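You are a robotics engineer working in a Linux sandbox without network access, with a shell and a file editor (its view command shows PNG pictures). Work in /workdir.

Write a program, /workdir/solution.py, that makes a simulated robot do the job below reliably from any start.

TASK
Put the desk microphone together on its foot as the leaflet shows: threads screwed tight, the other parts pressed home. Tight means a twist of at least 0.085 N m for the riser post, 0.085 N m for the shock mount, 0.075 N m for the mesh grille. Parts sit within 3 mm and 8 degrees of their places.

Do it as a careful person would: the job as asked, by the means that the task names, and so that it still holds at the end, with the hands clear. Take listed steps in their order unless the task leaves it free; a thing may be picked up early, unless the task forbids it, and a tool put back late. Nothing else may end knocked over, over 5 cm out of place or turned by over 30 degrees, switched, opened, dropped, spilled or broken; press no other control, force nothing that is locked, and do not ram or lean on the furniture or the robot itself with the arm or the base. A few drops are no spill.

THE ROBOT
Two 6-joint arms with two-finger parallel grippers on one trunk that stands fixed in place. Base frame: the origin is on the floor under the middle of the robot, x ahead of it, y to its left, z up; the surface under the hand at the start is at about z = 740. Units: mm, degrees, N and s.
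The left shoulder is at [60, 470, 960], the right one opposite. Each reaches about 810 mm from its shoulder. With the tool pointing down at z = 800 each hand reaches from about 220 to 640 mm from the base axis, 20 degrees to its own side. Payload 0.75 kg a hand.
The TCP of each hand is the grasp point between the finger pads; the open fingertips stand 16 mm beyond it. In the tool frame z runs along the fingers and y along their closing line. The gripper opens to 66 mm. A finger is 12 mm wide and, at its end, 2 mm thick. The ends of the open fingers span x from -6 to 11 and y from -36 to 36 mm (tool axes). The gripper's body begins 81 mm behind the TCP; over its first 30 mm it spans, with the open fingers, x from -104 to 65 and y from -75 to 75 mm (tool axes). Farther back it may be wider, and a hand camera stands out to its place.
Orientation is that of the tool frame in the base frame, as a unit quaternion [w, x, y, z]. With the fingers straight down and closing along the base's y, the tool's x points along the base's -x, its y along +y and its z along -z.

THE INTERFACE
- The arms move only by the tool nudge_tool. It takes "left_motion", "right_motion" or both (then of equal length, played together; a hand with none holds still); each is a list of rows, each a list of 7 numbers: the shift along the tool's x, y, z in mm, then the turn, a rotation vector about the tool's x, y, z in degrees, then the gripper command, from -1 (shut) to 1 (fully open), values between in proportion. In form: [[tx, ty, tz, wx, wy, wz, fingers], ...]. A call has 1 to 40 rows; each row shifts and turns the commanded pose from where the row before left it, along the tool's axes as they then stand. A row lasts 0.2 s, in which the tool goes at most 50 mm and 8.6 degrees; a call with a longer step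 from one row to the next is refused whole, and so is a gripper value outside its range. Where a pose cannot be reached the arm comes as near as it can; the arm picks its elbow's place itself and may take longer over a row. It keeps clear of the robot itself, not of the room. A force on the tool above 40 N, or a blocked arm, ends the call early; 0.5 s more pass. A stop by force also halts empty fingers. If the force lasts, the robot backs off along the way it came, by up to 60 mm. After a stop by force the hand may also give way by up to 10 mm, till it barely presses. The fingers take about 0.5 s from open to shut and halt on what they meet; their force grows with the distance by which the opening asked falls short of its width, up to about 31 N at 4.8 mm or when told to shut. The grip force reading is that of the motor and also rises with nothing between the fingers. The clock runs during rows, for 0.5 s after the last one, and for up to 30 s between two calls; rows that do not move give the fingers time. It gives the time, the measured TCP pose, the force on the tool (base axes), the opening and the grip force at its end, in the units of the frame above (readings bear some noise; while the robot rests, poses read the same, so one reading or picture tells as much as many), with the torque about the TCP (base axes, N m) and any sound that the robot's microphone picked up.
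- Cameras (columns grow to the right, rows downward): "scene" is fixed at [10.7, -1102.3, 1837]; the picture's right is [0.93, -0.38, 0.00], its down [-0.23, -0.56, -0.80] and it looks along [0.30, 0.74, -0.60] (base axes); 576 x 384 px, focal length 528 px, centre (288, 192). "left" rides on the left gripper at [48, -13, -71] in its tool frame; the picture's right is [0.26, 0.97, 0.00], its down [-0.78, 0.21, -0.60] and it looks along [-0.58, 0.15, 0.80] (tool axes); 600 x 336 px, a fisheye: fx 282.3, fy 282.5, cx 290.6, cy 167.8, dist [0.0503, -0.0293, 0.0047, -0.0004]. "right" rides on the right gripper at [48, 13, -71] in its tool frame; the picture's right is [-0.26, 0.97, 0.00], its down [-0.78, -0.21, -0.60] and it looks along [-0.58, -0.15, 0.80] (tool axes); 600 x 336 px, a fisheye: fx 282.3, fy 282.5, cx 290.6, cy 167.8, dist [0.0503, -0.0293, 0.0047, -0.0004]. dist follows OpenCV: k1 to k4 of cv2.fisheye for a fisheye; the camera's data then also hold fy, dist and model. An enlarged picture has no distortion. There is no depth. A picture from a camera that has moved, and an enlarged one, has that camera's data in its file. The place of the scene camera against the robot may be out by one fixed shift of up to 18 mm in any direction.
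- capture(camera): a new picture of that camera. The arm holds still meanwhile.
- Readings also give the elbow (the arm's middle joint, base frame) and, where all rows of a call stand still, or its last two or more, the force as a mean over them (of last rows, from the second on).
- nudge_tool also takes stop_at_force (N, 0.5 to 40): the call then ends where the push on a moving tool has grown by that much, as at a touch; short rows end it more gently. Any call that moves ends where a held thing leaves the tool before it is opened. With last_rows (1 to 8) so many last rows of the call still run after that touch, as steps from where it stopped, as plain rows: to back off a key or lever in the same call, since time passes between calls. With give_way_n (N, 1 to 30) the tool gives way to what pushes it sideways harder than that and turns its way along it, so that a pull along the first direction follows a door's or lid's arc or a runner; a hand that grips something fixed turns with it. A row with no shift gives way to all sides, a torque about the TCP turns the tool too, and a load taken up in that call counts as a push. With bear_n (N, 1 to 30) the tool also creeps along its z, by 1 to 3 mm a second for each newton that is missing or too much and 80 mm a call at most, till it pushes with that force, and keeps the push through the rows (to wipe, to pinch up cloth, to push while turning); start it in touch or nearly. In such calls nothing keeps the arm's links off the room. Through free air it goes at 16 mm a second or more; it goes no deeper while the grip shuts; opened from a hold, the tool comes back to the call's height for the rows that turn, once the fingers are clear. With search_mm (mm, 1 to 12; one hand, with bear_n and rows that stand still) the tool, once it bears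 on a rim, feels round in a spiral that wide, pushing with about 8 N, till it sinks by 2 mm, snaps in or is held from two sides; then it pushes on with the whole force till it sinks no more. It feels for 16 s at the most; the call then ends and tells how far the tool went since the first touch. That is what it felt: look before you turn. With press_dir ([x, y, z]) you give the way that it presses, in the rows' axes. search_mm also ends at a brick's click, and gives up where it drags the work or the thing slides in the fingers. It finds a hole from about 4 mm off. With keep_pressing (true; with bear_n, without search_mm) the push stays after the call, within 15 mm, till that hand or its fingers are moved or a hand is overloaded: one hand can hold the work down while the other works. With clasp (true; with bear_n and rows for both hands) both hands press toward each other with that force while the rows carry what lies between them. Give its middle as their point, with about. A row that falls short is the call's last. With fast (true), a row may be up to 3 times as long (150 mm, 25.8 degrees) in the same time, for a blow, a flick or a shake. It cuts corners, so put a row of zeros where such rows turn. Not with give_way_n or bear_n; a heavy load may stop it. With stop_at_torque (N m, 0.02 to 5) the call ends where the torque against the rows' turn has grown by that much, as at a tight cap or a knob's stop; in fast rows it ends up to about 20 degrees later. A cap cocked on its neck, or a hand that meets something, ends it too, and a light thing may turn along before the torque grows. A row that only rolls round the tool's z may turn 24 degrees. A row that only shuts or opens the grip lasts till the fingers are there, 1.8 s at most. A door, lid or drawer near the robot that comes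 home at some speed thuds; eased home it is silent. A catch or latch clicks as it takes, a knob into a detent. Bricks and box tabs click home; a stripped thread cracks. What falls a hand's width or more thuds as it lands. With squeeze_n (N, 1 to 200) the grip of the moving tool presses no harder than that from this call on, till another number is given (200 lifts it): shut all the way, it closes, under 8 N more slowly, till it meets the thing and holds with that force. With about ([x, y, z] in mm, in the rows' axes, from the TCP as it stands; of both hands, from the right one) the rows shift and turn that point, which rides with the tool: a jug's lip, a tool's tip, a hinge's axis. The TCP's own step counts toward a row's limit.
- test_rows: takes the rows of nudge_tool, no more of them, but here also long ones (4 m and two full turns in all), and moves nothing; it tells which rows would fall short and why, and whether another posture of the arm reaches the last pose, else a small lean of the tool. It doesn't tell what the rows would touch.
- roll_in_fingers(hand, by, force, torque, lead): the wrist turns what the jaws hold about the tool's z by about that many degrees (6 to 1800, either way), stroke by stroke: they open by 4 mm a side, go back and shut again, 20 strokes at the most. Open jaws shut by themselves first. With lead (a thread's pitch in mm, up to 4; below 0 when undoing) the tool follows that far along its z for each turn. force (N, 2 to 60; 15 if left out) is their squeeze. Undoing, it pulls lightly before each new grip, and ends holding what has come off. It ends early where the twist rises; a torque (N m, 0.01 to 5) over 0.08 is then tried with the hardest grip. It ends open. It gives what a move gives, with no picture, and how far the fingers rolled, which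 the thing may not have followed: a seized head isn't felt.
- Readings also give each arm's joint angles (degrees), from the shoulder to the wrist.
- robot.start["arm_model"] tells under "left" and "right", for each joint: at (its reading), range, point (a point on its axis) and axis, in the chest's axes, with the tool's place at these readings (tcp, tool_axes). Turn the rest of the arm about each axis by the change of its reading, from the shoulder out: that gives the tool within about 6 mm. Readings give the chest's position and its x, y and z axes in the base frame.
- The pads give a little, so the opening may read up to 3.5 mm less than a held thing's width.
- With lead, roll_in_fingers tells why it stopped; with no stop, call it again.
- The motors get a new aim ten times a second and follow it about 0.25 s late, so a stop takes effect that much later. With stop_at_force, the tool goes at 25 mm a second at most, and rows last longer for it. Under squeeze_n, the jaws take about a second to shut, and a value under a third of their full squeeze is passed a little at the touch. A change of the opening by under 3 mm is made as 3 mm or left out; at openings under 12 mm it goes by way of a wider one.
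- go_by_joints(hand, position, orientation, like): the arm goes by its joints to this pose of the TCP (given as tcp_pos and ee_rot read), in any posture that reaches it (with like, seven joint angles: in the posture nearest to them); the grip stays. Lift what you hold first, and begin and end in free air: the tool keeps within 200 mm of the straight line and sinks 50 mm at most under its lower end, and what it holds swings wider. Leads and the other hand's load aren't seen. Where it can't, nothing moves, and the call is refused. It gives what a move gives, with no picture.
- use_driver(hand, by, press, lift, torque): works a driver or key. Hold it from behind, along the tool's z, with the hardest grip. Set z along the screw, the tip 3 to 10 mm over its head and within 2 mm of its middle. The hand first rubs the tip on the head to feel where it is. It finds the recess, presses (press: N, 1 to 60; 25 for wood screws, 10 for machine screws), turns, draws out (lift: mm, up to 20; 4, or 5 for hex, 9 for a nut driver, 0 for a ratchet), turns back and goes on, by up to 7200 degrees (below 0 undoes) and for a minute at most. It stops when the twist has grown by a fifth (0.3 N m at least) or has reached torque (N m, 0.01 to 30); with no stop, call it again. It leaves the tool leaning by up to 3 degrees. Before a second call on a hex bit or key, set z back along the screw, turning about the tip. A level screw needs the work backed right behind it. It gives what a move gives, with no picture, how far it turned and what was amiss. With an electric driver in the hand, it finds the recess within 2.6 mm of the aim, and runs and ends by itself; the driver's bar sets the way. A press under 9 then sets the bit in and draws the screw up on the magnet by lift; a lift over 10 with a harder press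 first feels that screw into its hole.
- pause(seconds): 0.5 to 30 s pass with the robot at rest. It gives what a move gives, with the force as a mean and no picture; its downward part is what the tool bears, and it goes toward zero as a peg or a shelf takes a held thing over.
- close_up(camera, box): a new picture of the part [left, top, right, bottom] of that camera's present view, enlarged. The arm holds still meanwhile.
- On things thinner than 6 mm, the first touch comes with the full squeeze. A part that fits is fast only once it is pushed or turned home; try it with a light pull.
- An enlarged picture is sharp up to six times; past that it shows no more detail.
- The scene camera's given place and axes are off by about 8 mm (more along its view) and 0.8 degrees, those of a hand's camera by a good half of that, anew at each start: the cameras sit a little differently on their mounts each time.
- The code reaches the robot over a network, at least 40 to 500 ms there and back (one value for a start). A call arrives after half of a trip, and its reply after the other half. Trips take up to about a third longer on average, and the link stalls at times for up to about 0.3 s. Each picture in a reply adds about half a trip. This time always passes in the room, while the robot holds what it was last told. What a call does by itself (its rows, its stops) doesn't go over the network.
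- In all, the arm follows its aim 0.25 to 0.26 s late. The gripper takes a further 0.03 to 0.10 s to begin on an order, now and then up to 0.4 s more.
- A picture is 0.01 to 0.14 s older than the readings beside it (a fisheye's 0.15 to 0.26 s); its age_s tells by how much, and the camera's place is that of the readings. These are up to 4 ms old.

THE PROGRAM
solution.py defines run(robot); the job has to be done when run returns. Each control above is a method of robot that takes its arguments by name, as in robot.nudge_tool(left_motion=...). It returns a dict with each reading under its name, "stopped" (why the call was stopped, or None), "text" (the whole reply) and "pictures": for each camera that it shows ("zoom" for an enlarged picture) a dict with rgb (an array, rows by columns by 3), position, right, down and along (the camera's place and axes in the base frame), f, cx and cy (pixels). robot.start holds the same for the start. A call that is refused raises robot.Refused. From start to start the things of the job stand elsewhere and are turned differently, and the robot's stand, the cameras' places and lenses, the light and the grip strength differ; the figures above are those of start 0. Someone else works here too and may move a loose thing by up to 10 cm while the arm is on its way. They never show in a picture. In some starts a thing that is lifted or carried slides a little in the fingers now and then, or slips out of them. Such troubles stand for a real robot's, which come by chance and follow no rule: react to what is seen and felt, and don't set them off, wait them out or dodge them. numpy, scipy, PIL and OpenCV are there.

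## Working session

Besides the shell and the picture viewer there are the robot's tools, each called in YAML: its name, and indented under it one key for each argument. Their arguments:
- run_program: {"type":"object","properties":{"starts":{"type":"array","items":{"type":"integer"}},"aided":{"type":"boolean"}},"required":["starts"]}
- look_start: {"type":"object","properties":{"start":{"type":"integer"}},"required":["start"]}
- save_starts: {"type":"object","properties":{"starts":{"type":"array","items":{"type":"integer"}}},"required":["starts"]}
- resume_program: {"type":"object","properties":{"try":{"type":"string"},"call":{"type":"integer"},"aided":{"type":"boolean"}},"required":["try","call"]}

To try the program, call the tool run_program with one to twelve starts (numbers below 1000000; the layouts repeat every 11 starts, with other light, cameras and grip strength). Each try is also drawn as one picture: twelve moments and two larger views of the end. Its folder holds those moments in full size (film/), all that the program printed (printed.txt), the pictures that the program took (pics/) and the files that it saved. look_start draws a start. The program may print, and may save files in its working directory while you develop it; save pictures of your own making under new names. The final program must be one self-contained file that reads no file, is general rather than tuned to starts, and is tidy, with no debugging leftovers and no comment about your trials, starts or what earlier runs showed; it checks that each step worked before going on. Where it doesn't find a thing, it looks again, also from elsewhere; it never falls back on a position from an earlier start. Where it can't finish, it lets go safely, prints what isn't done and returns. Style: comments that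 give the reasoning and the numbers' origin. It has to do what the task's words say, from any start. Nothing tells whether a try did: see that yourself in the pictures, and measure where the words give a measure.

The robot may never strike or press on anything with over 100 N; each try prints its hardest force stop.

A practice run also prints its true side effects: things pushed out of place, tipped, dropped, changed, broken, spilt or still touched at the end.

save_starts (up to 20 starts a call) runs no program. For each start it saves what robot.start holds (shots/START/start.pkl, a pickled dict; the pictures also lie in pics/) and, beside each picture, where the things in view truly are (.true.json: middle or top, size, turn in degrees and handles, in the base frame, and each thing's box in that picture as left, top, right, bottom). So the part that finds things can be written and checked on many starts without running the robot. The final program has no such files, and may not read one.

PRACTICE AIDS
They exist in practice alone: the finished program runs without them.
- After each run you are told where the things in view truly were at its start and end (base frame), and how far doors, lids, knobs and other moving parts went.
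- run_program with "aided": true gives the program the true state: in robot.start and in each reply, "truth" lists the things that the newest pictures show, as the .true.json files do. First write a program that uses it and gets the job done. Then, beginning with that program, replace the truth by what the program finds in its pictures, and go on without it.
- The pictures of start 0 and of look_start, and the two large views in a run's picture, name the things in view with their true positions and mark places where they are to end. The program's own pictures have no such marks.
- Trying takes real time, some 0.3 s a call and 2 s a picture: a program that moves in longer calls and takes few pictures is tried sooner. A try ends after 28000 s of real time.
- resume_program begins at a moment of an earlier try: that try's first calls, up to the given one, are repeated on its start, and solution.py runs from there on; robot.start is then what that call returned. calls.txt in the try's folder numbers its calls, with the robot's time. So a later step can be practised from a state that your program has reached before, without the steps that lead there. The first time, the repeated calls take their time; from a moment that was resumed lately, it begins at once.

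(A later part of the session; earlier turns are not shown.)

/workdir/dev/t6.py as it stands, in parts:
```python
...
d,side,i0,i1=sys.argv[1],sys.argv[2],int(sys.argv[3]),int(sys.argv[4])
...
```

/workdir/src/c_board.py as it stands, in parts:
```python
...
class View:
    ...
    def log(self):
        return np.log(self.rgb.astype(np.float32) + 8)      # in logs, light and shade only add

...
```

```bash
cd /workdir && cat src/j_job.py dev/log.py dev/dbg.py dev/full.py dev/ed.py
```

```text
# ---------------------------------------------------------------------------------------------
# Handling the parts
# ---------------------------------------------------------------------------------------------

class Hands(Eyes):
    """Takes parts, and puts them down where and how they are easier to take."""

    hold = None                        # the hold in which the working hand has its part

    def close_on(self, name, plan):
        """Goes to a planned grasp, corrects it by a last look, and shuts the fingers."""
        bench, arm, hold = self.bench, plan.arm, plan.hold
        self.use(arm)
        self.hold, arm.opening = hold, hold.opening
        say("take", name, arm.side, plan.q, round(plan.cost, 1), hold.point)  #D
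        bench.travel(arm, arm.posture(backed(plan.pose, APPROACH)))
        place = lambda: bench.poses[name][0] + bench.poses[name][1] @ hold.point
        planned = place()
        self.confirm(name, [self.look(name, planned, min(SHAPES[name].radius + 15, 55))])
        goal = shifted(plan.pose, place() - planned)
        arm.move(backed(goal, 25), step=10)
        arm.settle(backed(goal, 25), within=1.2)
        arm.move(goal, step=5, free=False)
        say("  at", goal[0] - arm.pose[0], arm.force)  #D
        self.shut(name)
        # Shutting has centred the part and turned it square to the closing line.
        p, R = compose(inverse(arm.pose), bench.poses[name])
        square = swing(R[:, 2], R[:, 2] * [1, 0, 1]) @ R
        return (p + R @ hold.point) * [1, 0, 1] - square @ hold.point, square

    def shut(self, name, squeeze=None):
        width = self.arm.grip(0, squeeze_n=squeeze or (12 if name == "foam" else 200))
        say("  width", width)  #D
        if not -(12 if name == "foam" else 5) < width - self.hold.width < 3:      # the pads give by 3.5 mm
            raise Trouble(f"the fingers shut to {width} mm on the {name}")

    def take(self, name, plan):
        arm = plan.arm
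        arm.held = name, self.close_on(name, plan)
        arm.move(shifted(arm.pose, 38 * UP), step=6, free=False)
        del self.bench.poses[name]

    def let_go(self):
        """Opens the fingers and draws the hand back."""
        arm = self.arm
        if arm.held:
            self.bench.poses[arm.held[0]], arm.held = compose(arm.pose, arm.held[1]), None
        arm.grip(self.hold.opening, squeeze_n=200)
        arm.move(backed(arm.pose, APPROACH - 8), step=8)

    def bring_over(self, poses, height):
        """Carries the held part to a height above the best of some poses, and looks how it lies in
        the fingers by then. Returns the tool's pose that puts it there."""
        arm = self.arm
        for look in (True, False):
            plan = next(placings(self.bench, arm, *arm.held, self.hold, poses(arm.held[1])), None)
            above = plan and arm.posture(shifted(plan.pose, height * UP))
            if above is None:
                raise Trouble(f"the {arm.held[0]} can't be brought to its place as it is held")
            self.bench.travel(arm, above)
            if look:
                self.look_in_hand(self.hold.point)
        return plan.pose

    def put(self, poses):
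        arm = self.arm
        goal = self.bring_over(poses, 35)
        arm.move(shifted(goal, 8 * UP), step=8)
        arm.settle(shifted(goal, 8 * UP), arm.held[1][0], within=2)
        arm.move(shifted(goal, -1.0 * UP), step=2.5, free=False)
        say("put", arm.held[0], arm.q, goal[0] - arm.pose[0], arm.force)  #D
        self.let_go()

    def places(self, arm, name, upright):
        """What gives the poses in which to put down a part, from how it is held."""
        spots = free_spots(self.bench, arm, name, self.chance)
        return lambda held: standing(spots) if upright else lying(self.bench, arm, name, held, spots)

    def shift(self, name):
        """Stands a part up within easy reach. Where no grasp allows that, lays it so that one will."""
        bench = self.bench
        options = [(True, (0, 15, 30, 42, 48, 52, 55, 58, 62))] if SHAPES[name].round else []
        arms = self.arms if SHAPES[name].round else [self.nearest_arm(bench.middle(name))]
        for upright, slants in options + [(False, range(40, 141, 10))]:
            places = {arm: self.places(arm, name, upright) for arm in arms}
            for plan in itertools.islice(grasps(bench, arms, name, slants, HOLDS[name], self.chance), 40):
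                held = compose(inverse(plan.pose), bench.poses[name])
                if any(placings(bench, plan.arm, name, held, plan.hold, places[plan.arm](held))):
                    self.take(name, plan)
                    return self.put(places[plan.arm])
        raise Trouble(f"there is no way to take the {name}")

    def slide_foot(self, spin):
        """Slides the foot by its socket as far toward its home as one grasp allows; it is too heavy to lift."""
        bench = self.bench
        plans = itertools.islice(grasps(bench, self.arms, "foot", (0, 15, 30, 45), HOLDS["foot"], self.chance), 24)
        ways = [(plan.cost + max(map(awkwardness, path)) - done, plan, path) for plan in plans for done, path in slides(bench, plan, spin)]
        for _, plan, path in sorted(ways, key=lambda way: way[0]):
            arm = plan.arm
            if all(bench.room(arm, q, plan.hold.opening, but=["foot"]) > 3 for q in path):
                held = self.close_on("foot", plan)
                arm.follow(path, free=False, push=6 * unit((HOME - bench.poses["foot"][0]) * [1, 1, 0]))
                say("  slid", len(path), arm.forward(path[-1])[0] - arm.pose[0], path[-1] - arm.q, arm.force, arm.width)  #D
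                arm.relax()
                bench.poses["foot"] = compose(arm.pose, held)
                return self.let_go()
        raise Trouble("there is no way to slide the foot")

    def recover(self):
        """After a setback: puts down what is still held, and brings the hand into free air."""
        arm = self.arm
        arm.relax()
        if arm.held and arm.width < 3:
            name = arm.held[0]
            p = arm.pose[0] * [1, 1, 0]
            self.bench.poses[name], arm.held = (p + self.bench.ground(p) * UP, np.eye(3)), None
        if arm.held:
            name, held = arm.held
            self.bench.poses.pop(name, None)
            for height in (50, 30, 15):
                if arm.line(shifted(arm.pose, height * UP)):
                    arm.move(shifted(arm.pose, height * UP), step=6, free=False)
                    break
            for upright in (SHAPES[name].round, False):
                places = self.places(arm, name, upright)
                if any(placings(self.bench, arm, name, held, self.hold, places(held))):
                    return self.put(places)
            raise Trouble(f"there is no place for the {name}")
        if arm.opening == 0:
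            arm.grip(self.hold.opening, squeeze_n=200)
        if self.bench.room(arm, arm.q, arm.width) < 20 and arm.line(backed(arm.pose, 45)):
            arm.move(backed(arm.pose, 45), step=8)


# ---------------------------------------------------------------------------------------------
# Putting the microphone together
# ---------------------------------------------------------------------------------------------

class Job(Hands):
    def __init__(self, robot):
        super().__init__(robot)
        self.fitted = []

    def seat(self, name):
        return compose(self.bench.poses["foot"], (JOINTS[name].seat, np.eye(3)))

    def seats(self, name):
        p, R = self.seat(name)
        return standing([p]) if SHAPES[name].round else [(0, (p, frame(UP, side * R[:, 1]))) for side in (1, -1)]

    def on_stack(self, name):
        miss = self.bench.poses[name][0] - self.seat(name)[0]
        return norm(miss[:2]) < 8 and miss[2] > -8

    def bring_foot(self):
        """Clears the way, and slides the foot home with its socket toward the arm that will bring the
        filter: that hand comes from outside, slanted, and has to pass the robot's platform."""
        bench = self.bench
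        for _ in range(8):
            self.study("foot")
            p, R = bench.poses["foot"]
            spin = (-75 * self.nearest_arm(bench.middle("filter")).sign - bearing(R[:, 1]) + 180) % 360 - 180
            if norm(p - HOME) < 20 and abs(spin) < 25:
                return
            blocks = lambda name: name in JOINTS and name not in self.fitted and not self.on_stack(name) and bench.in_the_way(bench.middle(name), min(SHAPES[name].radius, 40))
            blocking = [name for name in bench.poses if blocks(name)]
            for name in blocking:
                self.study(name)
                if blocks(name):
                    self.shift(name)
            self.slide_foot(spin)
        raise Trouble("the foot doesn't get to its place")

    def fitting_grasp(self, name):
        """A grasp in which a part can be put on and fastened, or None."""
        slants = (0,) if SHAPES[name].round else (58, 62, 66, 54)
        for plan in itertools.islice(grasps(self.bench, self.arms, name, slants, HOLDS[name][:1], self.chance), 20):
            held = compose(inverse(plan.pose), self.bench.poses[name])
            if any(placings(self.bench, plan.arm, name, held, plan.hold, self.seats(name))):
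                return plan

    def fetch(self, name):
        for _ in range(5):
            self.study(name)
            plan = self.fitting_grasp(name)
            if plan:
                return self.take(name, plan)
            self.shift(name)
        raise Trouble(f"the {name} can't be brought to lie well")

    def height(self, name):
        """How far the held part is above its seat."""
        return (compose(self.arm.pose, self.arm.held[1])[0] - self.seat(name)[0])[2]

    def insert(self, name):
        """Sets the held part on what takes it, so far that it stays there."""
        bench, arm, (seat, entry) = self.bench, self.arm, JOINTS[name]
        top = bench.shapes["foot"].height - seat[2] if SHAPES[name].round else entry
        # The target is measured in nearly the posture of the fitting, so that the arm's errors cancel,
        # and from both sides, past the held part.
        goal = self.bring_over(lambda held: self.seats(name), top + 18)
        views = []
        for side in (1, -1):
            for aside in (55, 30, 0):
                q = arm.posture(shifted(goal, (top + 18) * UP + 20 * unit(goal[1][:, 0] * [1, 1, 0]) + side * aside * goal[1][:, 1]))
                if q is not None:
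                    bench.travel(arm, q)
                    views.append(self.look("foot", self.seat(name)[0] + (top - 18) * UP, 45))
                    break
        self.confirm("foot", views, doubt=(4, 4, 1.5, 0.3, 0.3, 2))
        bottom = arm.held[1][0]
        goal = shifted(goal, self.seat(name)[0] - goal[0] - goal[1] @ bottom)
        bench.travel(arm, arm.posture(shifted(goal, (top + 14) * UP)))
        for height in sorted({top + 4, entry + 4}, reverse=True):
            arm.move(shifted(goal, height * UP), step=5)
            miss = arm.settle(shifted(goal, height * UP), bottom, within=0.8)
            say("  hover", height, miss, arm.q)  #D
        save_state(self, "hover_" + name, goal=goal)  #D
        arm.move(shifted(goal, (entry - 9) * UP), step=2, free=False)
        status(self, "  down", name)  #D
        if self.height(name) > entry - 2:
            down = [float(v) for v in arm.pose[1].T @ -UP]
            arm.take(self.robot.nudge_tool(**{f"{arm.side}_motion": [[0, 0, 0, 0, 0, 0, -1]] * 3}, bear_n=8, search_mm=4, press_dir=down))
            status(self, "  searched", name)  #D
            arm.lose_aim()
            arm.relax()
            if self.height(name) > entry - 2:
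                raise Trouble(f"the {name} doesn't go on")

    def press(self, name):
        """Pushes the held part down, harder each time that it stops, till a firm push moves it no more."""
        arm, force = self.arm, 4
        while force < 25 and self.height(name) > -6:
            before = self.height(name)
            arm.move(shifted(arm.pose, -np.clip(before, 3, 10) * UP), step=2, free=False, push=-force * UP, rest=2)
            status(self, f"  press {force}", name)  #D
            force += 6 * (before - self.height(name) < 2.5)
        arm.relax()
        self.let_go()

    def screw(self, name):
        """Turns the part in strokes till it twists the wrist back."""
        arm, hold, bench = self.arm, self.hold, self.bench
        bench.poses[name], arm.held = compose(arm.pose, arm.held[1]), None
        axis = lambda: arm.pose[1].T @ (bench.poses[name][0] - arm.pose[0]) * [1, 0, 0]
        arm.relax()
        total = 0  #D
        for _ in range(8):
            arm.grip(hold.opening, squeeze_n=200)
            arm.twist(PAD, -135 - arm.sign * arm.q[5])
            self.confirm(name, [self.look(name, arm.pose[0] + 15 * arm.pose[1][:, 2], 45)], doubt=(2, 2, 1.5, 1, 1, 1))
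            R = frame(-UP, arm.pose[1][:, 1])
            arm.settle((bench.poses[name][0] + hold.point - R @ (PAD + 4 * UP), R), PAD)
            point = axis()
            self.shut(name, THREADS[name])
            arm.wait(2)
            held = compose(inverse(arm.pose), bench.poses[name])
            q0 = arm.q[5]  #D
            try:
                arm.twist(point, 270, push=5, lead=PITCH, stop_at_torque=0.1)
                seated = False
            except Trouble:
                seated = True
            total += abs(arm.q[5] - q0)  #D
            bench.poses[name] = compose(arm.pose, held)
            status(self, f"  stroke {total:.0f} {seated} {point[0]:.1f}", name)  #D
            if seated:
                # The stop lets the wrist spring back, so a plain short turn follows. What the torque
                # reading drops by as the fingers open is the twist that the part was left with.
                arm.twist(point, 18, push=5)
                arm.wait(3)
                twisted = arm.torque
                q0 = arm.q[5]  #D
                arm.grip(hold.opening, squeeze_n=200)
                arm.wait(2)
                say("  twist", round(arm.torque - twisted, 3), round(arm.q[5] - q0, 2), truth(self, name))  #D
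                if arm.torque - twisted > 0.11:
                    return self.let_go()
        raise Trouble(f"the {name} doesn't get tight")

    def check(self, name):
        """Looks from two sides whether a part sits at its seat; if so, it counts as part of the stack."""
        bench, shape = self.bench, SHAPES[name]
        stack = stack_of([other for other in self.fitted + [name] if SHAPES[other].round])
        seat, _ = self.seat(name)
        views = self.views(name, seat + 15 * UP, 190, 65, slope=58)
        foot, _ = fit_pose(stack, bench.poses["foot"], views, (4, 4, 1.5, 0.5, 0.5, 2))
        bench.poses["foot"] = foot
        seat, R = self.seat(name)
        pose, support = max((fit_pose(shape, (seat + rise * UP, R), views, (2, 2, 4, 3, 3, 3)) for rise in (0, 4, 9)), key=lambda fit: fit[1])
        say("check", name, round(support, 2), pose[0] - seat, round(angle_between(pose[1][:, 2], R[:, 2]), 1), "foot", foot[0], truth(self, name), truth(self, "foot"))  #D
        if support < SUPPORTED:
            bench.poses[name] = foot[0] + 80 * X, np.eye(3)
            raise Trouble(f"the {name} is not on the microphone")
        bench.poses[name] = pose
        if norm(pose[0] - seat) > 2.5 or angle_between(pose[1][:, 2], R[:, 2]) > 5:
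            raise Trouble(f"the {name} is not home")
        self.fitted.append(name)
        if shape.round:
            bench.shapes["foot"] = stack
            del bench.poses[name]

    def fit(self, name):
        arm = self.arm
        if self.setbacks or not self.fitted:
            was_on = self.on_stack(name) and compose(inverse(self.bench.poses["foot"]), self.bench.poses[name])
            self.bring_foot()
            if was_on:
                self.bench.poses[name] = compose(self.bench.poses["foot"], was_on)
        save_state(self, "begin_" + name)  #D
        if self.on_stack(name):
            plan = self.fitting_grasp(name)
            if plan is None:
                raise Trouble(f"the {name} can't be taken again")
            plan.arm.held = name, self.close_on(name, plan)
            del self.bench.poses[name]
        else:
            self.fetch(name)
            self.insert(name)
        self.screw(name) if name in THREADS else self.press(name)
        self.check(name)

    def assemble(self):
        for name in JOINTS:
            self.setbacks = 0
            while name not in self.fitted:
                try:
                    if self.setbacks:
                        self.recover()
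                    self.fit(name)
                except Trouble as trouble:
                    print(f"{name}: {trouble}")
                    say("TROUBLE", trouble)  #D
                    self.setbacks += 1
                    if self.setbacks > MAX_SETBACKS:
                        raise
        self.bench.travel(self.arm, PARKED)


# ---- development harness (not part of the final program) ----
import pickle, time, traceback
np.set_printoptions(suppress=True, linewidth=200, precision=2)
class Log:
    def __init__(s,robot):
        s.r=robot; s.start=robot.start; s.Refused=robot.Refused; s.log=[('start',{},s.strip(robot.start))]; s.notes=[]; s.npic=0; s.truth={}; s.keep(robot.start)
    def keep(s,r):
        for t in r.get('truth') or []: s.truth[t['name']]=t
        s.t=r.get('time_s',getattr(s,'t',0))
    def strip(s,r):
        o={k:v for k,v in r.items() if k!='pictures'}
        o['pictures']={c:{k:v for k,v in p.items() if k!='rgb'} for c,p in r.get('pictures',{}).items()}
        return o
    def __getattr__(s,n):
        f=getattr(s.r,n)
        def g(**kw):
            r=f(**kw); s.log.append((n,kw,s.strip(r))); s.keep(r)
            if n=='close_up': r['pictures']['zoom']['n']=s.npic; s.npic+=1
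            return r
        return g
    def save(s): pickle.dump(s.log,open('log.pkl','wb')); pickle.dump(VIEWS,open('views.pkl','wb'))
VIEWS=[]
_vi=View.__init__
def _view_init(self,picture,pose,arm=None):
    _vi(self,picture,pose,arm); self.n=picture.get('n')
    VIEWS.append(dict(n=self.n,pose=pose,side=arm and arm.side,reading=arm and arm.reading,opening=arm and arm.width,cal=arm and (arm.offset.copy(),arm.shift.copy(),arm.mount)))
View.__init__=_view_init


# ---- development only ----
TN={'foot':'stand foot','riser':'riser post','mount':'shock mount','body':'microphone body','capsule':'microphone capsule','grille':'mesh grille','foam':'foam windscreen','filter':'pop filter'}
LOGF=open('dbg.txt','w'); ROBOT=None; MAX_SETBACKS=6
def say(*a): print('%4d %3d'%(len(ROBOT.log)-1,ROBOT.npic),*a,file=LOGF,flush=True)
def truth(job,n):
    t=ROBOT.truth.get(TN[n]); return t and '<%d %d %d y%d t%d>'%(*t['centre'],t['yaw'],t['tilt']) or ''
def status(job,tag,n):
    a=job.arm; r=ROBOT.log[-1][2]; P=compose(a.pose,a.held[1]) if a.held else job.bench.poses[n]
    ex=[l[:110] for l in r['text'].split('\n') if l and not l.startswith(('left','right','chest','time','truth'))][:3]
    say(tag,P[0]-job.seat(n)[0],'F',a.force,'Tz %.2f'%a.torque,'w',a.width,truth(job,n),truth(job,'foot'),*ex)
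def save_state(job,tag,**kw):
    A=[{k:v for k,v in a.__dict__.items() if k!='robot'} for a in job.arms]
    J={k:v for k,v in job.__dict__.items() if k not in('robot','arms','arm','bench','filter_arm','hold')}
    pickle.dump((A,J,job.arms.index(job.arm),0,job.hold and tuple(job.hold),job.bench.board,job.bench.poses,ROBOT.truth,dict(ROBOT.start),kw),open('state_%d_%s.pkl'%(len(ROBOT.log)-1+BASE,tag),'wb')); say('STATE',tag,len(ROBOT.log)-1+BASE)
BASE=0
def load_state(robot,f):
    global BASE
    BASE=int(f.split('state_')[1].split('_')[0])
    A,J,i,k,hold,board,poses,T,start,kw=pickle.load(open(f,'rb')); robot.start=start; robot.truth={**T,**robot.truth}
    job=Job.__new__(Job); job.__dict__.update(J); job.robot=robot; job.arms=[]
    for d in A: a=Arm.__new__(Arm); a.__dict__.update(d); a.robot=robot; job.arms.append(a)
    job.arm=job.arms[i]; job.hold=hold and Hold(*hold); job.bench=Bench(board); job.bench.poses=poses
    job.bench.shapes['foot']=stack_of([n for n in job.fitted if SHAPES[n].round]); return job,kw
def harness(robot,f):
    global ROBOT
    ROBOT=Log(robot); t0=time.time(); c0=time.process_time()
    try: f(ROBOT)
    except Exception: traceback.print_exc(file=LOGF); print(traceback.format_exc()[-300:])
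    finally: say('END robot %.0f s, real %.0f s, cpu %.0f s'%(ROBOT.t,time.time()-t0,time.process_time()-c0)); ROBOT.save()
def main(robot):
    job=Job(robot); job.set_up(); job.assemble(); print('done')
def run(robot): harness(robot,main)
def sub(f,a,b):
    f='/workdir/'+f; s=open(f).read(); assert s.count(a)==1,(f,a,s.count(a)); open(f,'w').write(s.replace(a,b))
def between(f,a,b,new):
    f='/workdir/'+f; s=open(f).read(); i=s.index(a); j=s.index(b,i) if b else len(s); open(f,'w').write(s[:i]+new+s[j:])
```

```bash
cd /workdir && ls runs | tail -30 && for d in runs/023*; do echo == $d; grep -n -E "press|searched|down|TROUBLE|check|END" $d/dbg.txt | cut -c1-230 | tail -n 22; done | head -150
```

```text
009_start3
009_start9
010_start3
011_start3
012_start3
013_start11
013_start12
013_start13
013_start14
013_start15
013_start16
013_start17
013_start18
013_start19
013_start20
013_start21
014_start3
015_start14
015_start3
016_start3
017_start3
018_start3
019_start3
020_start3
021_start3
022_start11
023_start11
023_start14
023_start20
023_start21
== runs/023_start11
138: 425  90 TROUBLE the fingers shut to 0.0 mm on the foot
145: 440  93   press 4 [-0.4  -1.01  2.16] F [ 4.99  9.02 13.13] Tz 0.01 w 24.5 <307 7 894 y-125 t5> <306 7 756 y12 t0>
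146: 441  93   press 10 [-0.39 -0.99  1.66] F [ 2.49  4.58 15.2 ] Tz 0.05 w 24.5 <307 7 894 y-125 t5> <306 7 756 y12 t0>
147: 442  93   press 16 [-0.42 -1.1  -1.54] F [ 3.93  6.8  17.74] Tz 0.07 w 24.5 <307 7 891 y-125 t4> <306 7 756 y12 t0> heard: snap
148: 443  93   press 16 [-0.3  -0.89 -1.55] F [ 4.62  7.66 21.18] Tz 0.00 w 24.5 <307 7 891 y-125 t4> <306 7 756 y12 t0>
149: 444  93   press 22 [-0.31 -0.93 -1.6 ] F [ -6.38 -11.95  16.22] Tz 0.10 w 24.5 <307 7 891 y-125 t4> <306 7 756 y12 t0>
150: 451  95 check capsule 0.73 [-0.13 -0.08 -0.33] 3.4 foot [308.17   9.81 739.79] <307 7 891 y-125 t4> <306 7 756 y12 t0>
153: 461 100   searched grille 160 0.86 [527.58 -15.9  772.46] <546 -8 770 y106 t101>
189: 554 120 TROUBLE the grille can't be brought to lie well
195: 568 123 TROUBLE the fingers shut to 0.0 mm on the foot
201: 582 126 TROUBLE the fingers shut to 0.0 mm on the foot
205: 595 129 TROUBLE the right arm was stopped: stopped in row 6 (right hand): the force on the tool passed its limit at 40 N (the readings are from after the stop); the commanded pose is now the measured one
231: 672 144   down [0.53 0.26 3.62] F [ 4.6  8.9 13.9] Tz 0.06 w 38.2 <298 -6 910 y-21 t2> <301 -2 756 y14 t0> stops so far: 1, the hardest at 40 N
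251: 750 152 check grille 0.65 [-0.19 -0.14 -0.03] 0.2 foot [301.92   1.28 739.7 ] <300 -1 903 y153 t0> <300 -1 756 y13 t0>
258: 761 155 TROUBLE the fingers shut to 35.5 mm on the foam
267: 784 161 TROUBLE the foam doesn't lie in the fingers as it should
269: 788 162 TROUBLE the foam doesn't lie in the fingers as it should
271: 792 163 TROUBLE the foam doesn't lie in the fingers as it should
273: 796 164 TROUBLE the foam doesn't lie in the fingers as it should
275: 800 165 TROUBLE the foam doesn't lie in the fingers as it should
277: 804 166 TROUBLE the foam doesn't lie in the fingers as it should
299: 804 166 END robot 2017 s, real 2924 s, cpu 145 s
== runs/023_start14
39: 148  44 TROUBLE the left arm was stopped: stopped in row 8 (left hand): the held thing left the tool; the commanded pose is now the measured one
50: 178  52 TROUBLE there is no way to take the riser
77: 245  68   down [0.18 1.04 4.64] F [ -7.1 -14.9   5.8] Tz -0.02 w 18.9 <309 4 789 y-25 t0> <309 4 756 y15 t0>
97: 322  76 check riser 0.3 [-2.23 -2.02 -0.16] 1.3 foot [303.4    0.51 738.36] <304 -1 784 y66 t0> <304 -1 756 y16 t0>
98: 322  76 TROUBLE the riser is not home
109: 355  82 check riser 0.45 [1.   1.06 0.44] 2.5 foot [299.08  -1.99 739.73] <304 -1 784 y66 t0> <304 -1 756 y16 t0>
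121: 391  88   down [-0.16 -0.44  4.73] F [ 2.  -1.4 10.3] Tz -0.01 w 55.0 <304 -1 822 y166 t0> <304 -1 756 y16 t0>
138: 453  95 check mount 0.68 [-0.71  2.    1.65] 0.3 foot [296.15  -1.21 738.94] <301 0 817 y-58 t0> <301 0 756 y0 t0>
139: 453  95 TROUBLE the mount is not home
145: 469  98 TROUBLE the fingers shut to 0.0 mm on the foot
151: 484 101 TROUBLE the fingers shut to 0.0 mm on the foot
153: 492 103 TROUBLE there is no way to slide the foot
158: 500 106 TROUBLE the mount is not where it was
163: 508 109 TROUBLE the mount is not where it was
168: 516 112 TROUBLE the mount is not where it was
188: 516 112 END robot 1250 s, real 1746 s, cpu 107 s
== runs/023_start20
30: 131  38 TROUBLE the fingers shut to 0.0 mm on the foot
36: 144  41 TROUBLE the fingers shut to 0.0 mm on the foot
49: 176  49   down [ 1.72  1.64 12.43] F [ 2.1 -0.1 15.5] Tz 0.04 w 19.1 <308 -5 796 y158 t5> <304 -4 756 y14 t0>
50: 177  49   searched [2.42 8.53 4.51] F [ 0.82 -0.19 10.08] Tz 0.01 w 19.1 <309 4 793 y162 t17> <304 -4 756 y14 t0> the right tool went since the first touch: [0.2, 6.6, -7.8]
52: 182  50 TROUBLE the riser is not where it was
56: 199  57   searched riser 160 0.28 [430.89  53.41 756.21] <275 13 764 y-108 t97>
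58: 228  71   searched riser inf 0.39 [568.53  83.27 750.4 ] <275 13 764 y-108 t97>
60: 233  73 TROUBLE the riser is not to be found
64: 250  80   searched riser 160 0.32 [572.58  83.01 750.08] <275 13 764 y-108 t97>
66: 279  94   searched riser inf 0.47 [569.1   82.44 750.97] <275 13 764 y-108 t97>
68: 284  96 TROUBLE the riser is not to be found
72: 301 103   searched riser 160 0.27 [616.21 -60.38 799.36] <275 13 764 y-108 t97>
74: 331 117   searched riser inf 0.34 [551.69 218.09 795.74] <275 13 764 y-108 t97>
76: 335 119 TROUBLE the riser is not to be found
82: 346 122 TROUBLE the fingers shut to 0.0 mm on the foot
107: 346 122 END robot 789 s, real 1106 s, cpu 85 s
== runs/023_start21
163: 504 104   press 10 [ 0.64 -1.63  2.69] F [-2.94  4.66 15.64] Tz 0.03 w 36.9 <306 5 849 y-159 t1> <305 6 756 y-2 t0> heard: snap
164: 505 104   press 16 [ 0.66 -1.55  2.58] F [ 1.63 -3.34 21.68] Tz -0.03 w 37.1 <306 5 849 y-159 t1> <306 6 756 y-2 t0>
165: 506 104   press 22 [ 0.75 -1.34  2.47] F [-0.17 -0.25 25.43] Tz 0.01 w 36.9 <306 5 849 y-159 t1> <306 6 756 y-2 t0>
166: 513 106 check body 0.49 [ 1.5   0.49 -1.3 ] 1.8 foot [303.88   6.01 739.37] <306 6 849 y-159 t0> <306 6 756 y-2 t0>
184: 557 116   down [-0.04 -0.31  3.87] F [ 2.5  6.9 12.3] Tz 0.02 w 24.4 <305 7 895 y103 t2> <306 6 756 y-2 t0>
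185: 558 116   press 4 [ 0.04 -0.32  2.98] F [ 3.02  7.87 15.32] Tz 0.02 w 24.4 <305 6 894 y103 t3> <306 6 756 y-2 t0>
186: 559 116   press 10 [-0.08 -0.61  1.87] F [ 1.51  4.2  16.25] Tz 0.02 w 24.4 <305 6 893 y103 t3> <306 6 756 y-2 t0>
187: 560 116   press 16 [-0.01 -0.81  1.87] F [-4.11 -4.99 16.61] Tz 0.05 w 24.4 <305 6 893 y103 t3> <306 6 756 y-2 t0>
188: 561 116   press 22 [ 0.06 -0.91  1.88] F [-2.15 -2.81 20.72] Tz 0.15 w 24.4 <305 6 893 y103 t3> <306 6 756 y-2 t0>
189: 568 118 check capsule 0.78 [-0.2  -0.14  1.37] 2.4 foot [304.12   6.37 739.88] <305 6 893 y103 t3> <306 6 756 y-2 t0>
195: 578 121 TROUBLE the right arm was stopped: stopped in row 1 (right hand): the force on the tool passed its limit at 40 N (the readings are from after the stop); the commanded pose is now the measured one
215: 629 133   down [0.05 1.59 5.95] F [ 4.1  6.  17. ] Tz 0.10 w 38.0 <304 8 910 y-73 t1> <306 6 756 y-2 t0> stops so far: 1, the hardest at 40 N
232: 694 140 check grille 0.7 [-0.08 -0.38  0.09] 0.4 foot [304.47   6.89 739.32] <305 6 903 y-67 t0> <305 6 756 y-2 t0>
239: 711 143 TROUBLE the fingers shut to 35.0 mm on the foam
247: 741 151   searched foot 160 0.96 [384.36 -44.88 744.41] <384 -47 760 y-3 t4>
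249: 745 153 TROUBLE there is no way to slide the foot
255: 756 156 TROUBLE the fingers shut to 0.0 mm on the foot
261: 770 159 TROUBLE the fingers shut to 0.0 mm on the foot
267: 783 162 TROUBLE the fingers shut to 0.0 mm on the foot
273: 797 165 TROUBLE the fingers shut to 0.0 mm on the foot
279: 811 168 TROUBLE the fingers shut to 0.0 mm on the foot
304: 811 168 END robot 1998 s, real 2821 s, cpu 163 s
```

```bash
cd /workdir && cat dev/lab.py dev/fake.py dev/ts5.py dev/t7.py dev/t6.py; python3 - <<'E'
import pickle,glob,re,collections
C=collections.Counter()
keys=collections.Counter()
for f in glob.glob('runs/02[1-3]*/log.pkl'):
    L=pickle.load(open(f,'rb'))
    for n,kw,r in L:
        for k in r: keys[k]+=1
        for l in r['text'].split('\n'):
            if l and not l.startswith(('left','right','chest','time','truth')): C[re.sub(r'[-\d.]+','#',l)[:200]]+=1
for k,v in C.most_common(40): print(v,k)
print(keys)
E
```

```text
# study views of run logs with truth
import sys,re; sys.path.insert(0,'/workdir/dev')
from gt import *
G=src(); globals().update({k:v for k,v in G.items() if not k.startswith('__')})
np.set_printoptions(suppress=True, linewidth=200, precision=2)
_c={}
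def V(d):
    if d not in _c: _c.clear(); _c[d]=views(G,d)
    return _c[d]
def events(d,pat):
    for l in open(d+'/dbg.txt'):
        m=re.match(r'\s*(\d+)\s+(\d+)\s+(.*)',l)
        if m and re.match(pat,m[3]): yield int(m[1]),int(m[2]),m[3]
def nums(t): return [float(x) for x in re.findall(r'-?\d+\.?\d*(?:e-?\d+)?',t)]
def vec(t): return [np.array(nums(x)) for x in re.findall(r'\[([^\]]*)\]',t)]
def tru(t): return [np.array(nums(x)) for x in re.findall(r'<([^>]*)>',t)]
def case(o):
    W=V(o['d'])[o['n']-o['k']:o['n']]; b=Bench(o['board']); b.shapes['foot']=stack_of([n for n in o['fitted'] if SHAPES[n].round])
    c=o['T'][:3]+o['off']
    for v in W: v.arm.tone=o['tones'][v.arm.side]; v.distance=norm(c-v.pose[0])
    if o['name']=='grille':
        for v in W: v.merge_holes()
    return b,W,c
def cases(*names): return [o for o in pickle.load(open('/workdir/dev/set.pkl','rb')) if o['name'] in names]
# kinematic dry run of the planning with true poses
import sys,time,traceback; sys.path.insert(0,'/workdir/dev')
from gt import *
G=src(); globals().update({k:v for k,v in G.items() if not k.startswith('__')}); GT=pickle.load(open('dev/gt.pkl','rb'))
G['say']=lambda *a:print('   ',*a) if VERB and not str(a[0]).startswith('  ') else None; G['truth']=lambda *a:''; G['status']=lambda *a:None; G['save_state']=lambda *a,**k:None; G['MAX_SETBACKS']=2
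VERB='-v' in sys.argv
class R:
    class Refused(Exception): pass
def follow(s,path,**k):
    s.reading=path[-1]-s.offset; s.rows=getattr(s,'rows',0)+len(path)
    if s.opening>0: s.width=s.opening
def grip(s,o,**k): s.opening=o; s.width=o if o else JOB.hold.width; return s.width
Arm.follow=follow; Arm.grip=grip; Arm.relax=lambda s:None; Arm.wait=lambda s,r=0:None
Arm.settle=lambda s,g,*a,**k:np.zeros(3)
Job.look=lambda s,*a:1
def study(s,n):
    b=s.bench; s.use(s.nearest_arm(b.middle(n))); sh=b.shapes[n]; V=s.views(n,b.middle(n),135+sh.radius,0)
    if len(V)<2: print('      only',len(V),'views',n)
Job.study=study; Job.confirm=lambda s,*a,**k:None; Job.look_in_hand=lambda s,p:None
def fasten(s,n): s.arm.move(shifted(s.arm.pose,-s.height(n)*UP)); s.let_go()
Job.screw=Job.press=fasten
def check(s,n):
    V=s.views(n,s.seat(n)[0]+15*UP,190,65,slope=58)
    if len(V)<2: print('      only',len(V),'views check',n)
    s.fitted.append(n)
    if SHAPES[n].round: s.bench.shapes['foot']=stack_of(s.fitted); del s.bench.poses[n]
Job.check=check
_co=Job.close_on
def co(s,n,p): TAKES.append('%s%s%.0f'%(n[:4],p.arm.side[0].upper(),p.cost)); return _co(s,n,p)
Job.close_on=co
for s in [int(a) for a in sys.argv[1:] if a[0]!='-']:
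    r=R(); r.start=pickle.load(open(f'shots/{s%11}/start.pkl','rb')); JOB=j=Job(r); TAKES=[]
    board,cal=pickle.load(open(f'runs/013_start{s}/cal.pkl','rb'))
    for a,c in zip(j.arms,cal): a.offset,a.shift,a.mount=c; a.reading=PARKED-a.offset
    j.bench=Bench(board); j.bench.poses={n:v[0] for n,v in GT[s].items()}; t0=time.time()
    try: j.assemble()
    except Exception: print(" | ".join(l.split(" in ")[-1] for l in traceback.format_exc().split("\n") if "File" in l or "Error" in l))
    print(s,'%.0fs'%(time.time()-t0),sum(getattr(a,'rows',0) for a in j.arms),*TAKES,flush=True)
exec(open('/workdir/dev/lab.py').read())
ims=[]
for d in sys.argv[2:]:
  for c,n,t in events(d,'in hand '+sys.argv[1]):
    name=t.split()[2]; v=V(d)[n-1]; raw=v.rgb; sh=SHAPES[name]; tool=compose(v.pose,inverse(v.arm.mount)); _,_,_,m,z=vec(t); R=frame(z,Y); pt=HOLDS[name][0].point
    for mm in (2.4,):
        v.distance=85; F=[]; name=='grille' and v.merge_holes(); v.rgb=v.plain
        for x,zz,sw in [(0,0,0),(5,0,0),(-5,0,0),(0,6,0),(0,-6,0),(0,0,12),(0,0,-12)]:
            ax=about_y(sw)@R; P,s=fit_pose(sh,compose(tool,(m+[x,0,zz]-ax@pt,ax)),[v],(3,.7,3,1.5,7,1.5),tool[1],(4,3,2,1.5,1,1)); H=compose(inverse(tool),P); F.append((s,H[0]+H[1]@pt-m,P,H))
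        b=max(F,key=lambda f:f[0])
        print(d[-2:],n,mm,' '.join('%.2f(%.0f,%.0f)'%(f[0],f[1][0],f[1][2]) for f in F),b[3][1][:,2])
        ims.append(cv2.resize(overlay(v,[(sh,b[2])],mask=False),(300,300),interpolation=cv2.INTER_AREA))
sheet(ims,4+2*(len(ims)>8))
# true miss at the last hover
exec(open('/workdir/dev/lab.py').read())
for d in sys.argv[1:]:
    L=pickle.load(open(d+'/log.pkl','rb')); T={}; TT=[]
    for n,kw,r in L:
        for t in r.get('truth') or []: T={**T,t['name']:t}
        TT.append(T)
    E=list(events(d,'STATE hover|hover|confirm foot|in hand|down'))
    for j,(c,n,t) in enumerate(E):
        if t.startswith('STATE'):
            name=t.split()[1][6:]; a,f=TT[c][TN[name]],TT[c][TN['foot']]
            cf=[e for e in E[:j] if e[2].startswith('confirm')][-1][2]; ih=[e for e in E[:j] if e[2].startswith('in hand')][-1][2]
            side='left' if 'left_motion' in L[c][1] else 'right'
            print(d[-7:],name,side,'true',np.subtract(a['centre'],f['centre'])[:2],'tilt',a['tilt'],'est',-vec(E[j-1][2])[0][:2],'|',cf.split()[2],vec(cf)[0],'| hand',vec(ih)[1],vec(ih)[3],'| down',vec(E[j+1][2])[0])
import sys; sys.path.insert(0,'/workdir/dev')
from gt import *
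G=src(); globals().update({k:v for k,v in G.items() if not k.startswith('__')})
d,side,i0,i1=sys.argv[1],sys.argv[2],int(sys.argv[3]),int(sys.argv[4])
r=Fake(d); a=Arm(r,side); aim=None
for i,(n,kw,rep) in enumerate(r.L[:i1+1]):
    if n=='go_by_joints' and kw['hand']==side:
        w,x,y,z=kw['orientation']; aim=(np.array(kw['position']),Rotation.from_quat([x,y,z,w]).as_matrix())
    elif n=='nudge_tool' and side+'_motion' in kw and aim is not None:
        for row in kw[side+'_motion']: aim=(aim[0]+aim[1]@row[:3],aim[1]@turn(row[3:6]))
    else: continue
    if i>=i0:
        a.take(rep); print(i,n[:5],'aim-q',a.posture(aim,0)-a.q,'dp',aim[0]-a.pose[0],'F',rep[side+'_force'],rep.get(side+'_mean force'),rep[side+'_finger_force'],rep.get('heard'))
588 # times; it has an f, cx and cy of its own
360 stops so far: #, the hardest at # N
6 stopped in row # (left hand): the torque grew by the amount asked; the commanded pose is now the measured one
4 stopped in row # (right hand): the torque grew by the amount asked; the commanded pose is now the measured one
3 stopped in row # (left hand): the held thing left the tool; the commanded pose is now the measured one
3 the left tool went since the first touch: [#, #, #]
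3 heard: snap
2 stopped in row # (left hand): it sank and bears again, or is held from two sides; the commanded pose is now the measured one
2 stopped in row # (right hand): the force on the tool passed its limit at # N (the readings are from after the stop); the commanded pose is now the measured one
1 the right tool went since the first touch: [#, #, #]
1 heard: thud
Counter({'stopped': 2743, 'text': 2743, 'truth': 2743, 'pictures': 2743, 'time_s': 2155, 'left_tcp_pos': 2155, 'left_ee_rot': 2155, 'left_force': 2155, 'left_ft_torque': 2155, 'left_gripper_width': 2155, 'left_finger_force': 2155, 'left_joint angles': 2155, 'left_elbow': 2155, 'right_tcp_pos': 2155, 'right_ee_rot': 2155, 'right_force': 2155, 'right_ft_torque': 2155, 'right_gripper_width': 2155, 'right_finger_force': 2155, 'right_joint angles': 2155, 'right_elbow': 2155, 'chest position': 2155, 'chest axes': 2155, 'left_mean force': 1003, 'right_mean force': 1003, "left joints allow a turn about the tool's z of": 982, "right joints allow a turn about the tool's z of": 954, 'stops so far': 360, '1.39 times; it has an f, cx and cy of its own': 97, '1.37 times; it has an f, cx and cy of its own': 65, '2.09 times; it has an f, cx and cy of its own': 25, '2.84 times; it has an f, cx and cy of its own': 23, '2.83 times; it has an f, cx and cy of its own': 22, '2.10 times; it has an f, cx and cy of its own': 20, '2.86 times; it has an f, cx and cy of its own': 17, '2.08 times; it has an f, cx and cy of its own': 15, '2.11 times; it has an f, cx and cy of its own': 13, '2.81 times; it has an f, cx and cy of its own': 13, '2.76 times; it has an f, cx and cy of its own': 13, '2.07 times; it has an f, cx and cy of its own': 9, '2.88 times; it has an f, cx and cy of its own': 8, '2.79 times; it has an f, cx and cy of its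 own': 7, '2.78 times; it has an f, cx and cy of its own': 7, '1.89 times; it has an f, cx and cy of its own': 7, '1.66 times; it has an f, cx and cy of its own': 7, 'arm_model': 6, '2.02 times; it has an f, cx and cy of its own': 6, '2.21 times; it has an f, cx and cy of its own': 6, '1.68 times; it has an f, cx and cy of its own': 6, '1.64 times; it has an f, cx and cy of its own': 6, '1.65 times; it has an f, cx and cy of its own': 6, 'stopped in row 3 (left hand)': 5, '2.57 times; it has an f, cx and cy of its own': 5, '2.29 times; it has an f, cx and cy of its own': 5, '2.12 times; it has an f, cx and cy of its own': 4, '2.89 times; it has an f, cx and cy of its own': 4, '1.93 times; it has an f, cx and cy of its own': 4, '2.64 times; it has an f, cx and cy of its own': 4, '2.87 times; it has an f, cx and cy of its own': 4, '2.61 times; it has an f, cx and cy of its own': 4, 'heard': 4, '2.54 times; it has an f, cx and cy of its own': 3, '3.12 times; it has an f, cx and cy of its own': 3, '2.13 times; it has an f, cx and cy of its own': 3, '2.62 times; it has an f, cx and cy of its own': 3, '3.06 times; it has an f, cx and cy of its own': 3, '2.82 times; it has an f, cx and cy of its own': 3, 'the left tool went since the first touch': 3, '2.58 times; it has an f, cx and cy of its own': 3, '2.39 times; it has an f, cx and cy of its own': 3, '2.46 times; it has an f, cx and cy of its own': 3, '2.41 times; it has an f, cx and cy of its own': 3, '1.76 times; it has an f, cx and cy of its own': 3, '2.91 times; it has an f, cx and cy of its own': 3, '2.93 times; it has an f, cx and cy of its own': 3, '1.38 times; it has an f, cx and cy of its own': 2, '2.19 times; it has an f, cx and cy of its own': 2, '3.00 times; it has an f, cx and cy of its own': 2, '2.20 times; it has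 an f, cx and cy of its own': 2, '2.70 times; it has an f, cx and cy of its own': 2, '2.74 times; it has an f, cx and cy of its own': 2, '2.94 times; it has an f, cx and cy of its own': 2, '2.75 times; it has an f, cx and cy of its own': 2, '2.55 times; it has an f, cx and cy of its own': 2, '2.98 times; it has an f, cx and cy of its own': 2, '2.42 times; it has an f, cx and cy of its own': 2, '2.38 times; it has an f, cx and cy of its own': 2, '2.50 times; it has an f, cx and cy of its own': 2, '3.43 times; it has an f, cx and cy of its own': 2, '2.17 times; it has an f, cx and cy of its own': 2, '2.04 times; it has an f, cx and cy of its own': 2, '2.47 times; it has an f, cx and cy of its own': 2, '1.63 times; it has an f, cx and cy of its own': 2, '3.32 times; it has an f, cx and cy of its own': 2, '3.31 times; it has an f, cx and cy of its own': 2, '4.11 times; it has an f, cx and cy of its own': 2, '3.33 times; it has an f, cx and cy of its own': 2, '2.43 times; it has an f, cx and cy of its own': 2, 'stopped in row 3 (right hand)': 2, '2.65 times; it has an f, cx and cy of its own': 2, '1.67 times; it has an f, cx and cy of its own': 2, '2.22 times; it has an f, cx and cy of its own': 2, '1.84 times; it has an f, cx and cy of its own': 2, '3.22 times; it has an f, cx and cy of its own': 2, '2.45 times; it has an f, cx and cy of its own': 2, '1.95 times; it has an f, cx and cy of its own': 1, '3.16 times; it has an f, cx and cy of its own': 1, 'stopped in row 8 (left hand)': 1, '3.20 times; it has an f, cx and cy of its own': 1, '3.29 times; it has an f, cx and cy of its own': 1, 'stopped in row 2 (right hand)': 1, '3.08 times; it has an f, cx and cy of its own': 1, '2.80 times; it has an f, cx and cy of its own': 1, '2.32 times; it has an f, cx and cy of its own':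 1, '3.01 times; it has an f, cx and cy of its own': 1, '3.65 times; it has an f, cx and cy of its own': 1, 'stopped in row 28 (left hand)': 1, '2.06 times; it has an f, cx and cy of its own': 1, '3.03 times; it has an f, cx and cy of its own': 1, '2.14 times; it has an f, cx and cy of its own': 1, '2.37 times; it has an f, cx and cy of its own': 1, '3.14 times; it has an f, cx and cy of its own': 1, 'the right tool went since the first touch': 1, '2.40 times; it has an f, cx and cy of its own': 1, '2.05 times; it has an f, cx and cy of its own': 1, '3.09 times; it has an f, cx and cy of its own': 1, 'stopped in row 16 (left hand)': 1, '3.10 times; it has an f, cx and cy of its own': 1, '2.27 times; it has an f, cx and cy of its own': 1, '3.40 times; it has an f, cx and cy of its own': 1, 'stopped in row 5 (left hand)': 1, '2.44 times; it has an f, cx and cy of its own': 1, '2.34 times; it has an f, cx and cy of its own': 1, '1.41 times; it has an f, cx and cy of its own': 1, '2.53 times; it has an f, cx and cy of its own': 1, 'stopped in row 9 (left hand)': 1, '3.21 times; it has an f, cx and cy of its own': 1, '3.80 times; it has an f, cx and cy of its own': 1, '3.26 times; it has an f, cx and cy of its own': 1, '3.46 times; it has an f, cx and cy of its own': 1, 'stopped in row 1 (right hand)': 1, '3.11 times; it has an f, cx and cy of its own': 1, '2.26 times; it has an f, cx and cy of its own': 1, '3.52 times; it has an f, cx and cy of its own': 1, '2.97 times; it has an f, cx and cy of its own': 1, '2.68 times; it has an f, cx and cy of its own': 1, '2.71 times; it has an f, cx and cy of its own': 1, '2.48 times; it has an f, cx and cy of its own': 1, '3.44 times; it has an f, cx and cy of its own': 1, '1.50 times; it has an f, cx and cy of its own': 1, '2.52 times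; it has an f, cx and cy of its own': 1, '1.61 times; it has an f, cx and cy of its own': 1, '2.49 times; it has an f, cx and cy of its own': 1, '3.04 times; it has an f, cx and cy of its own': 1, '3.64 times; it has an f, cx and cy of its own': 1, '3.35 times; it has an f, cx and cy of its own': 1, '3.84 times; it has an f, cx and cy of its own': 1, '1.77 times; it has an f, cx and cy of its own': 1, '3.90 times; it has an f, cx and cy of its own': 1, '1.82 times; it has an f, cx and cy of its own': 1, '1.96 times; it has an f, cx and cy of its own': 1, '1.80 times; it has an f, cx and cy of its own': 1, '2.00 times; it has an f, cx and cy of its own': 1, '1.70 times; it has an f, cx and cy of its own': 1, 'stopped in row 6 (right hand)': 1, '2.03 times; it has an f, cx and cy of its own': 1, '3.48 times; it has an f, cx and cy of its own': 1, 'stopped in row 33 (right hand)': 1, '2.73 times; it has an f, cx and cy of its own': 1, '1.62 times; it has an f, cx and cy of its own': 1, '3.27 times; it has an f, cx and cy of its own': 1, 'stopped in row 7 (left hand)': 1, '2.92 times; it has an f, cx and cy of its own': 1, '2.15 times; it has an f, cx and cy of its own': 1, '2.95 times; it has an f, cx and cy of its own': 1, 'right hand out of reach, approached as far as the arm can': 1})
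```

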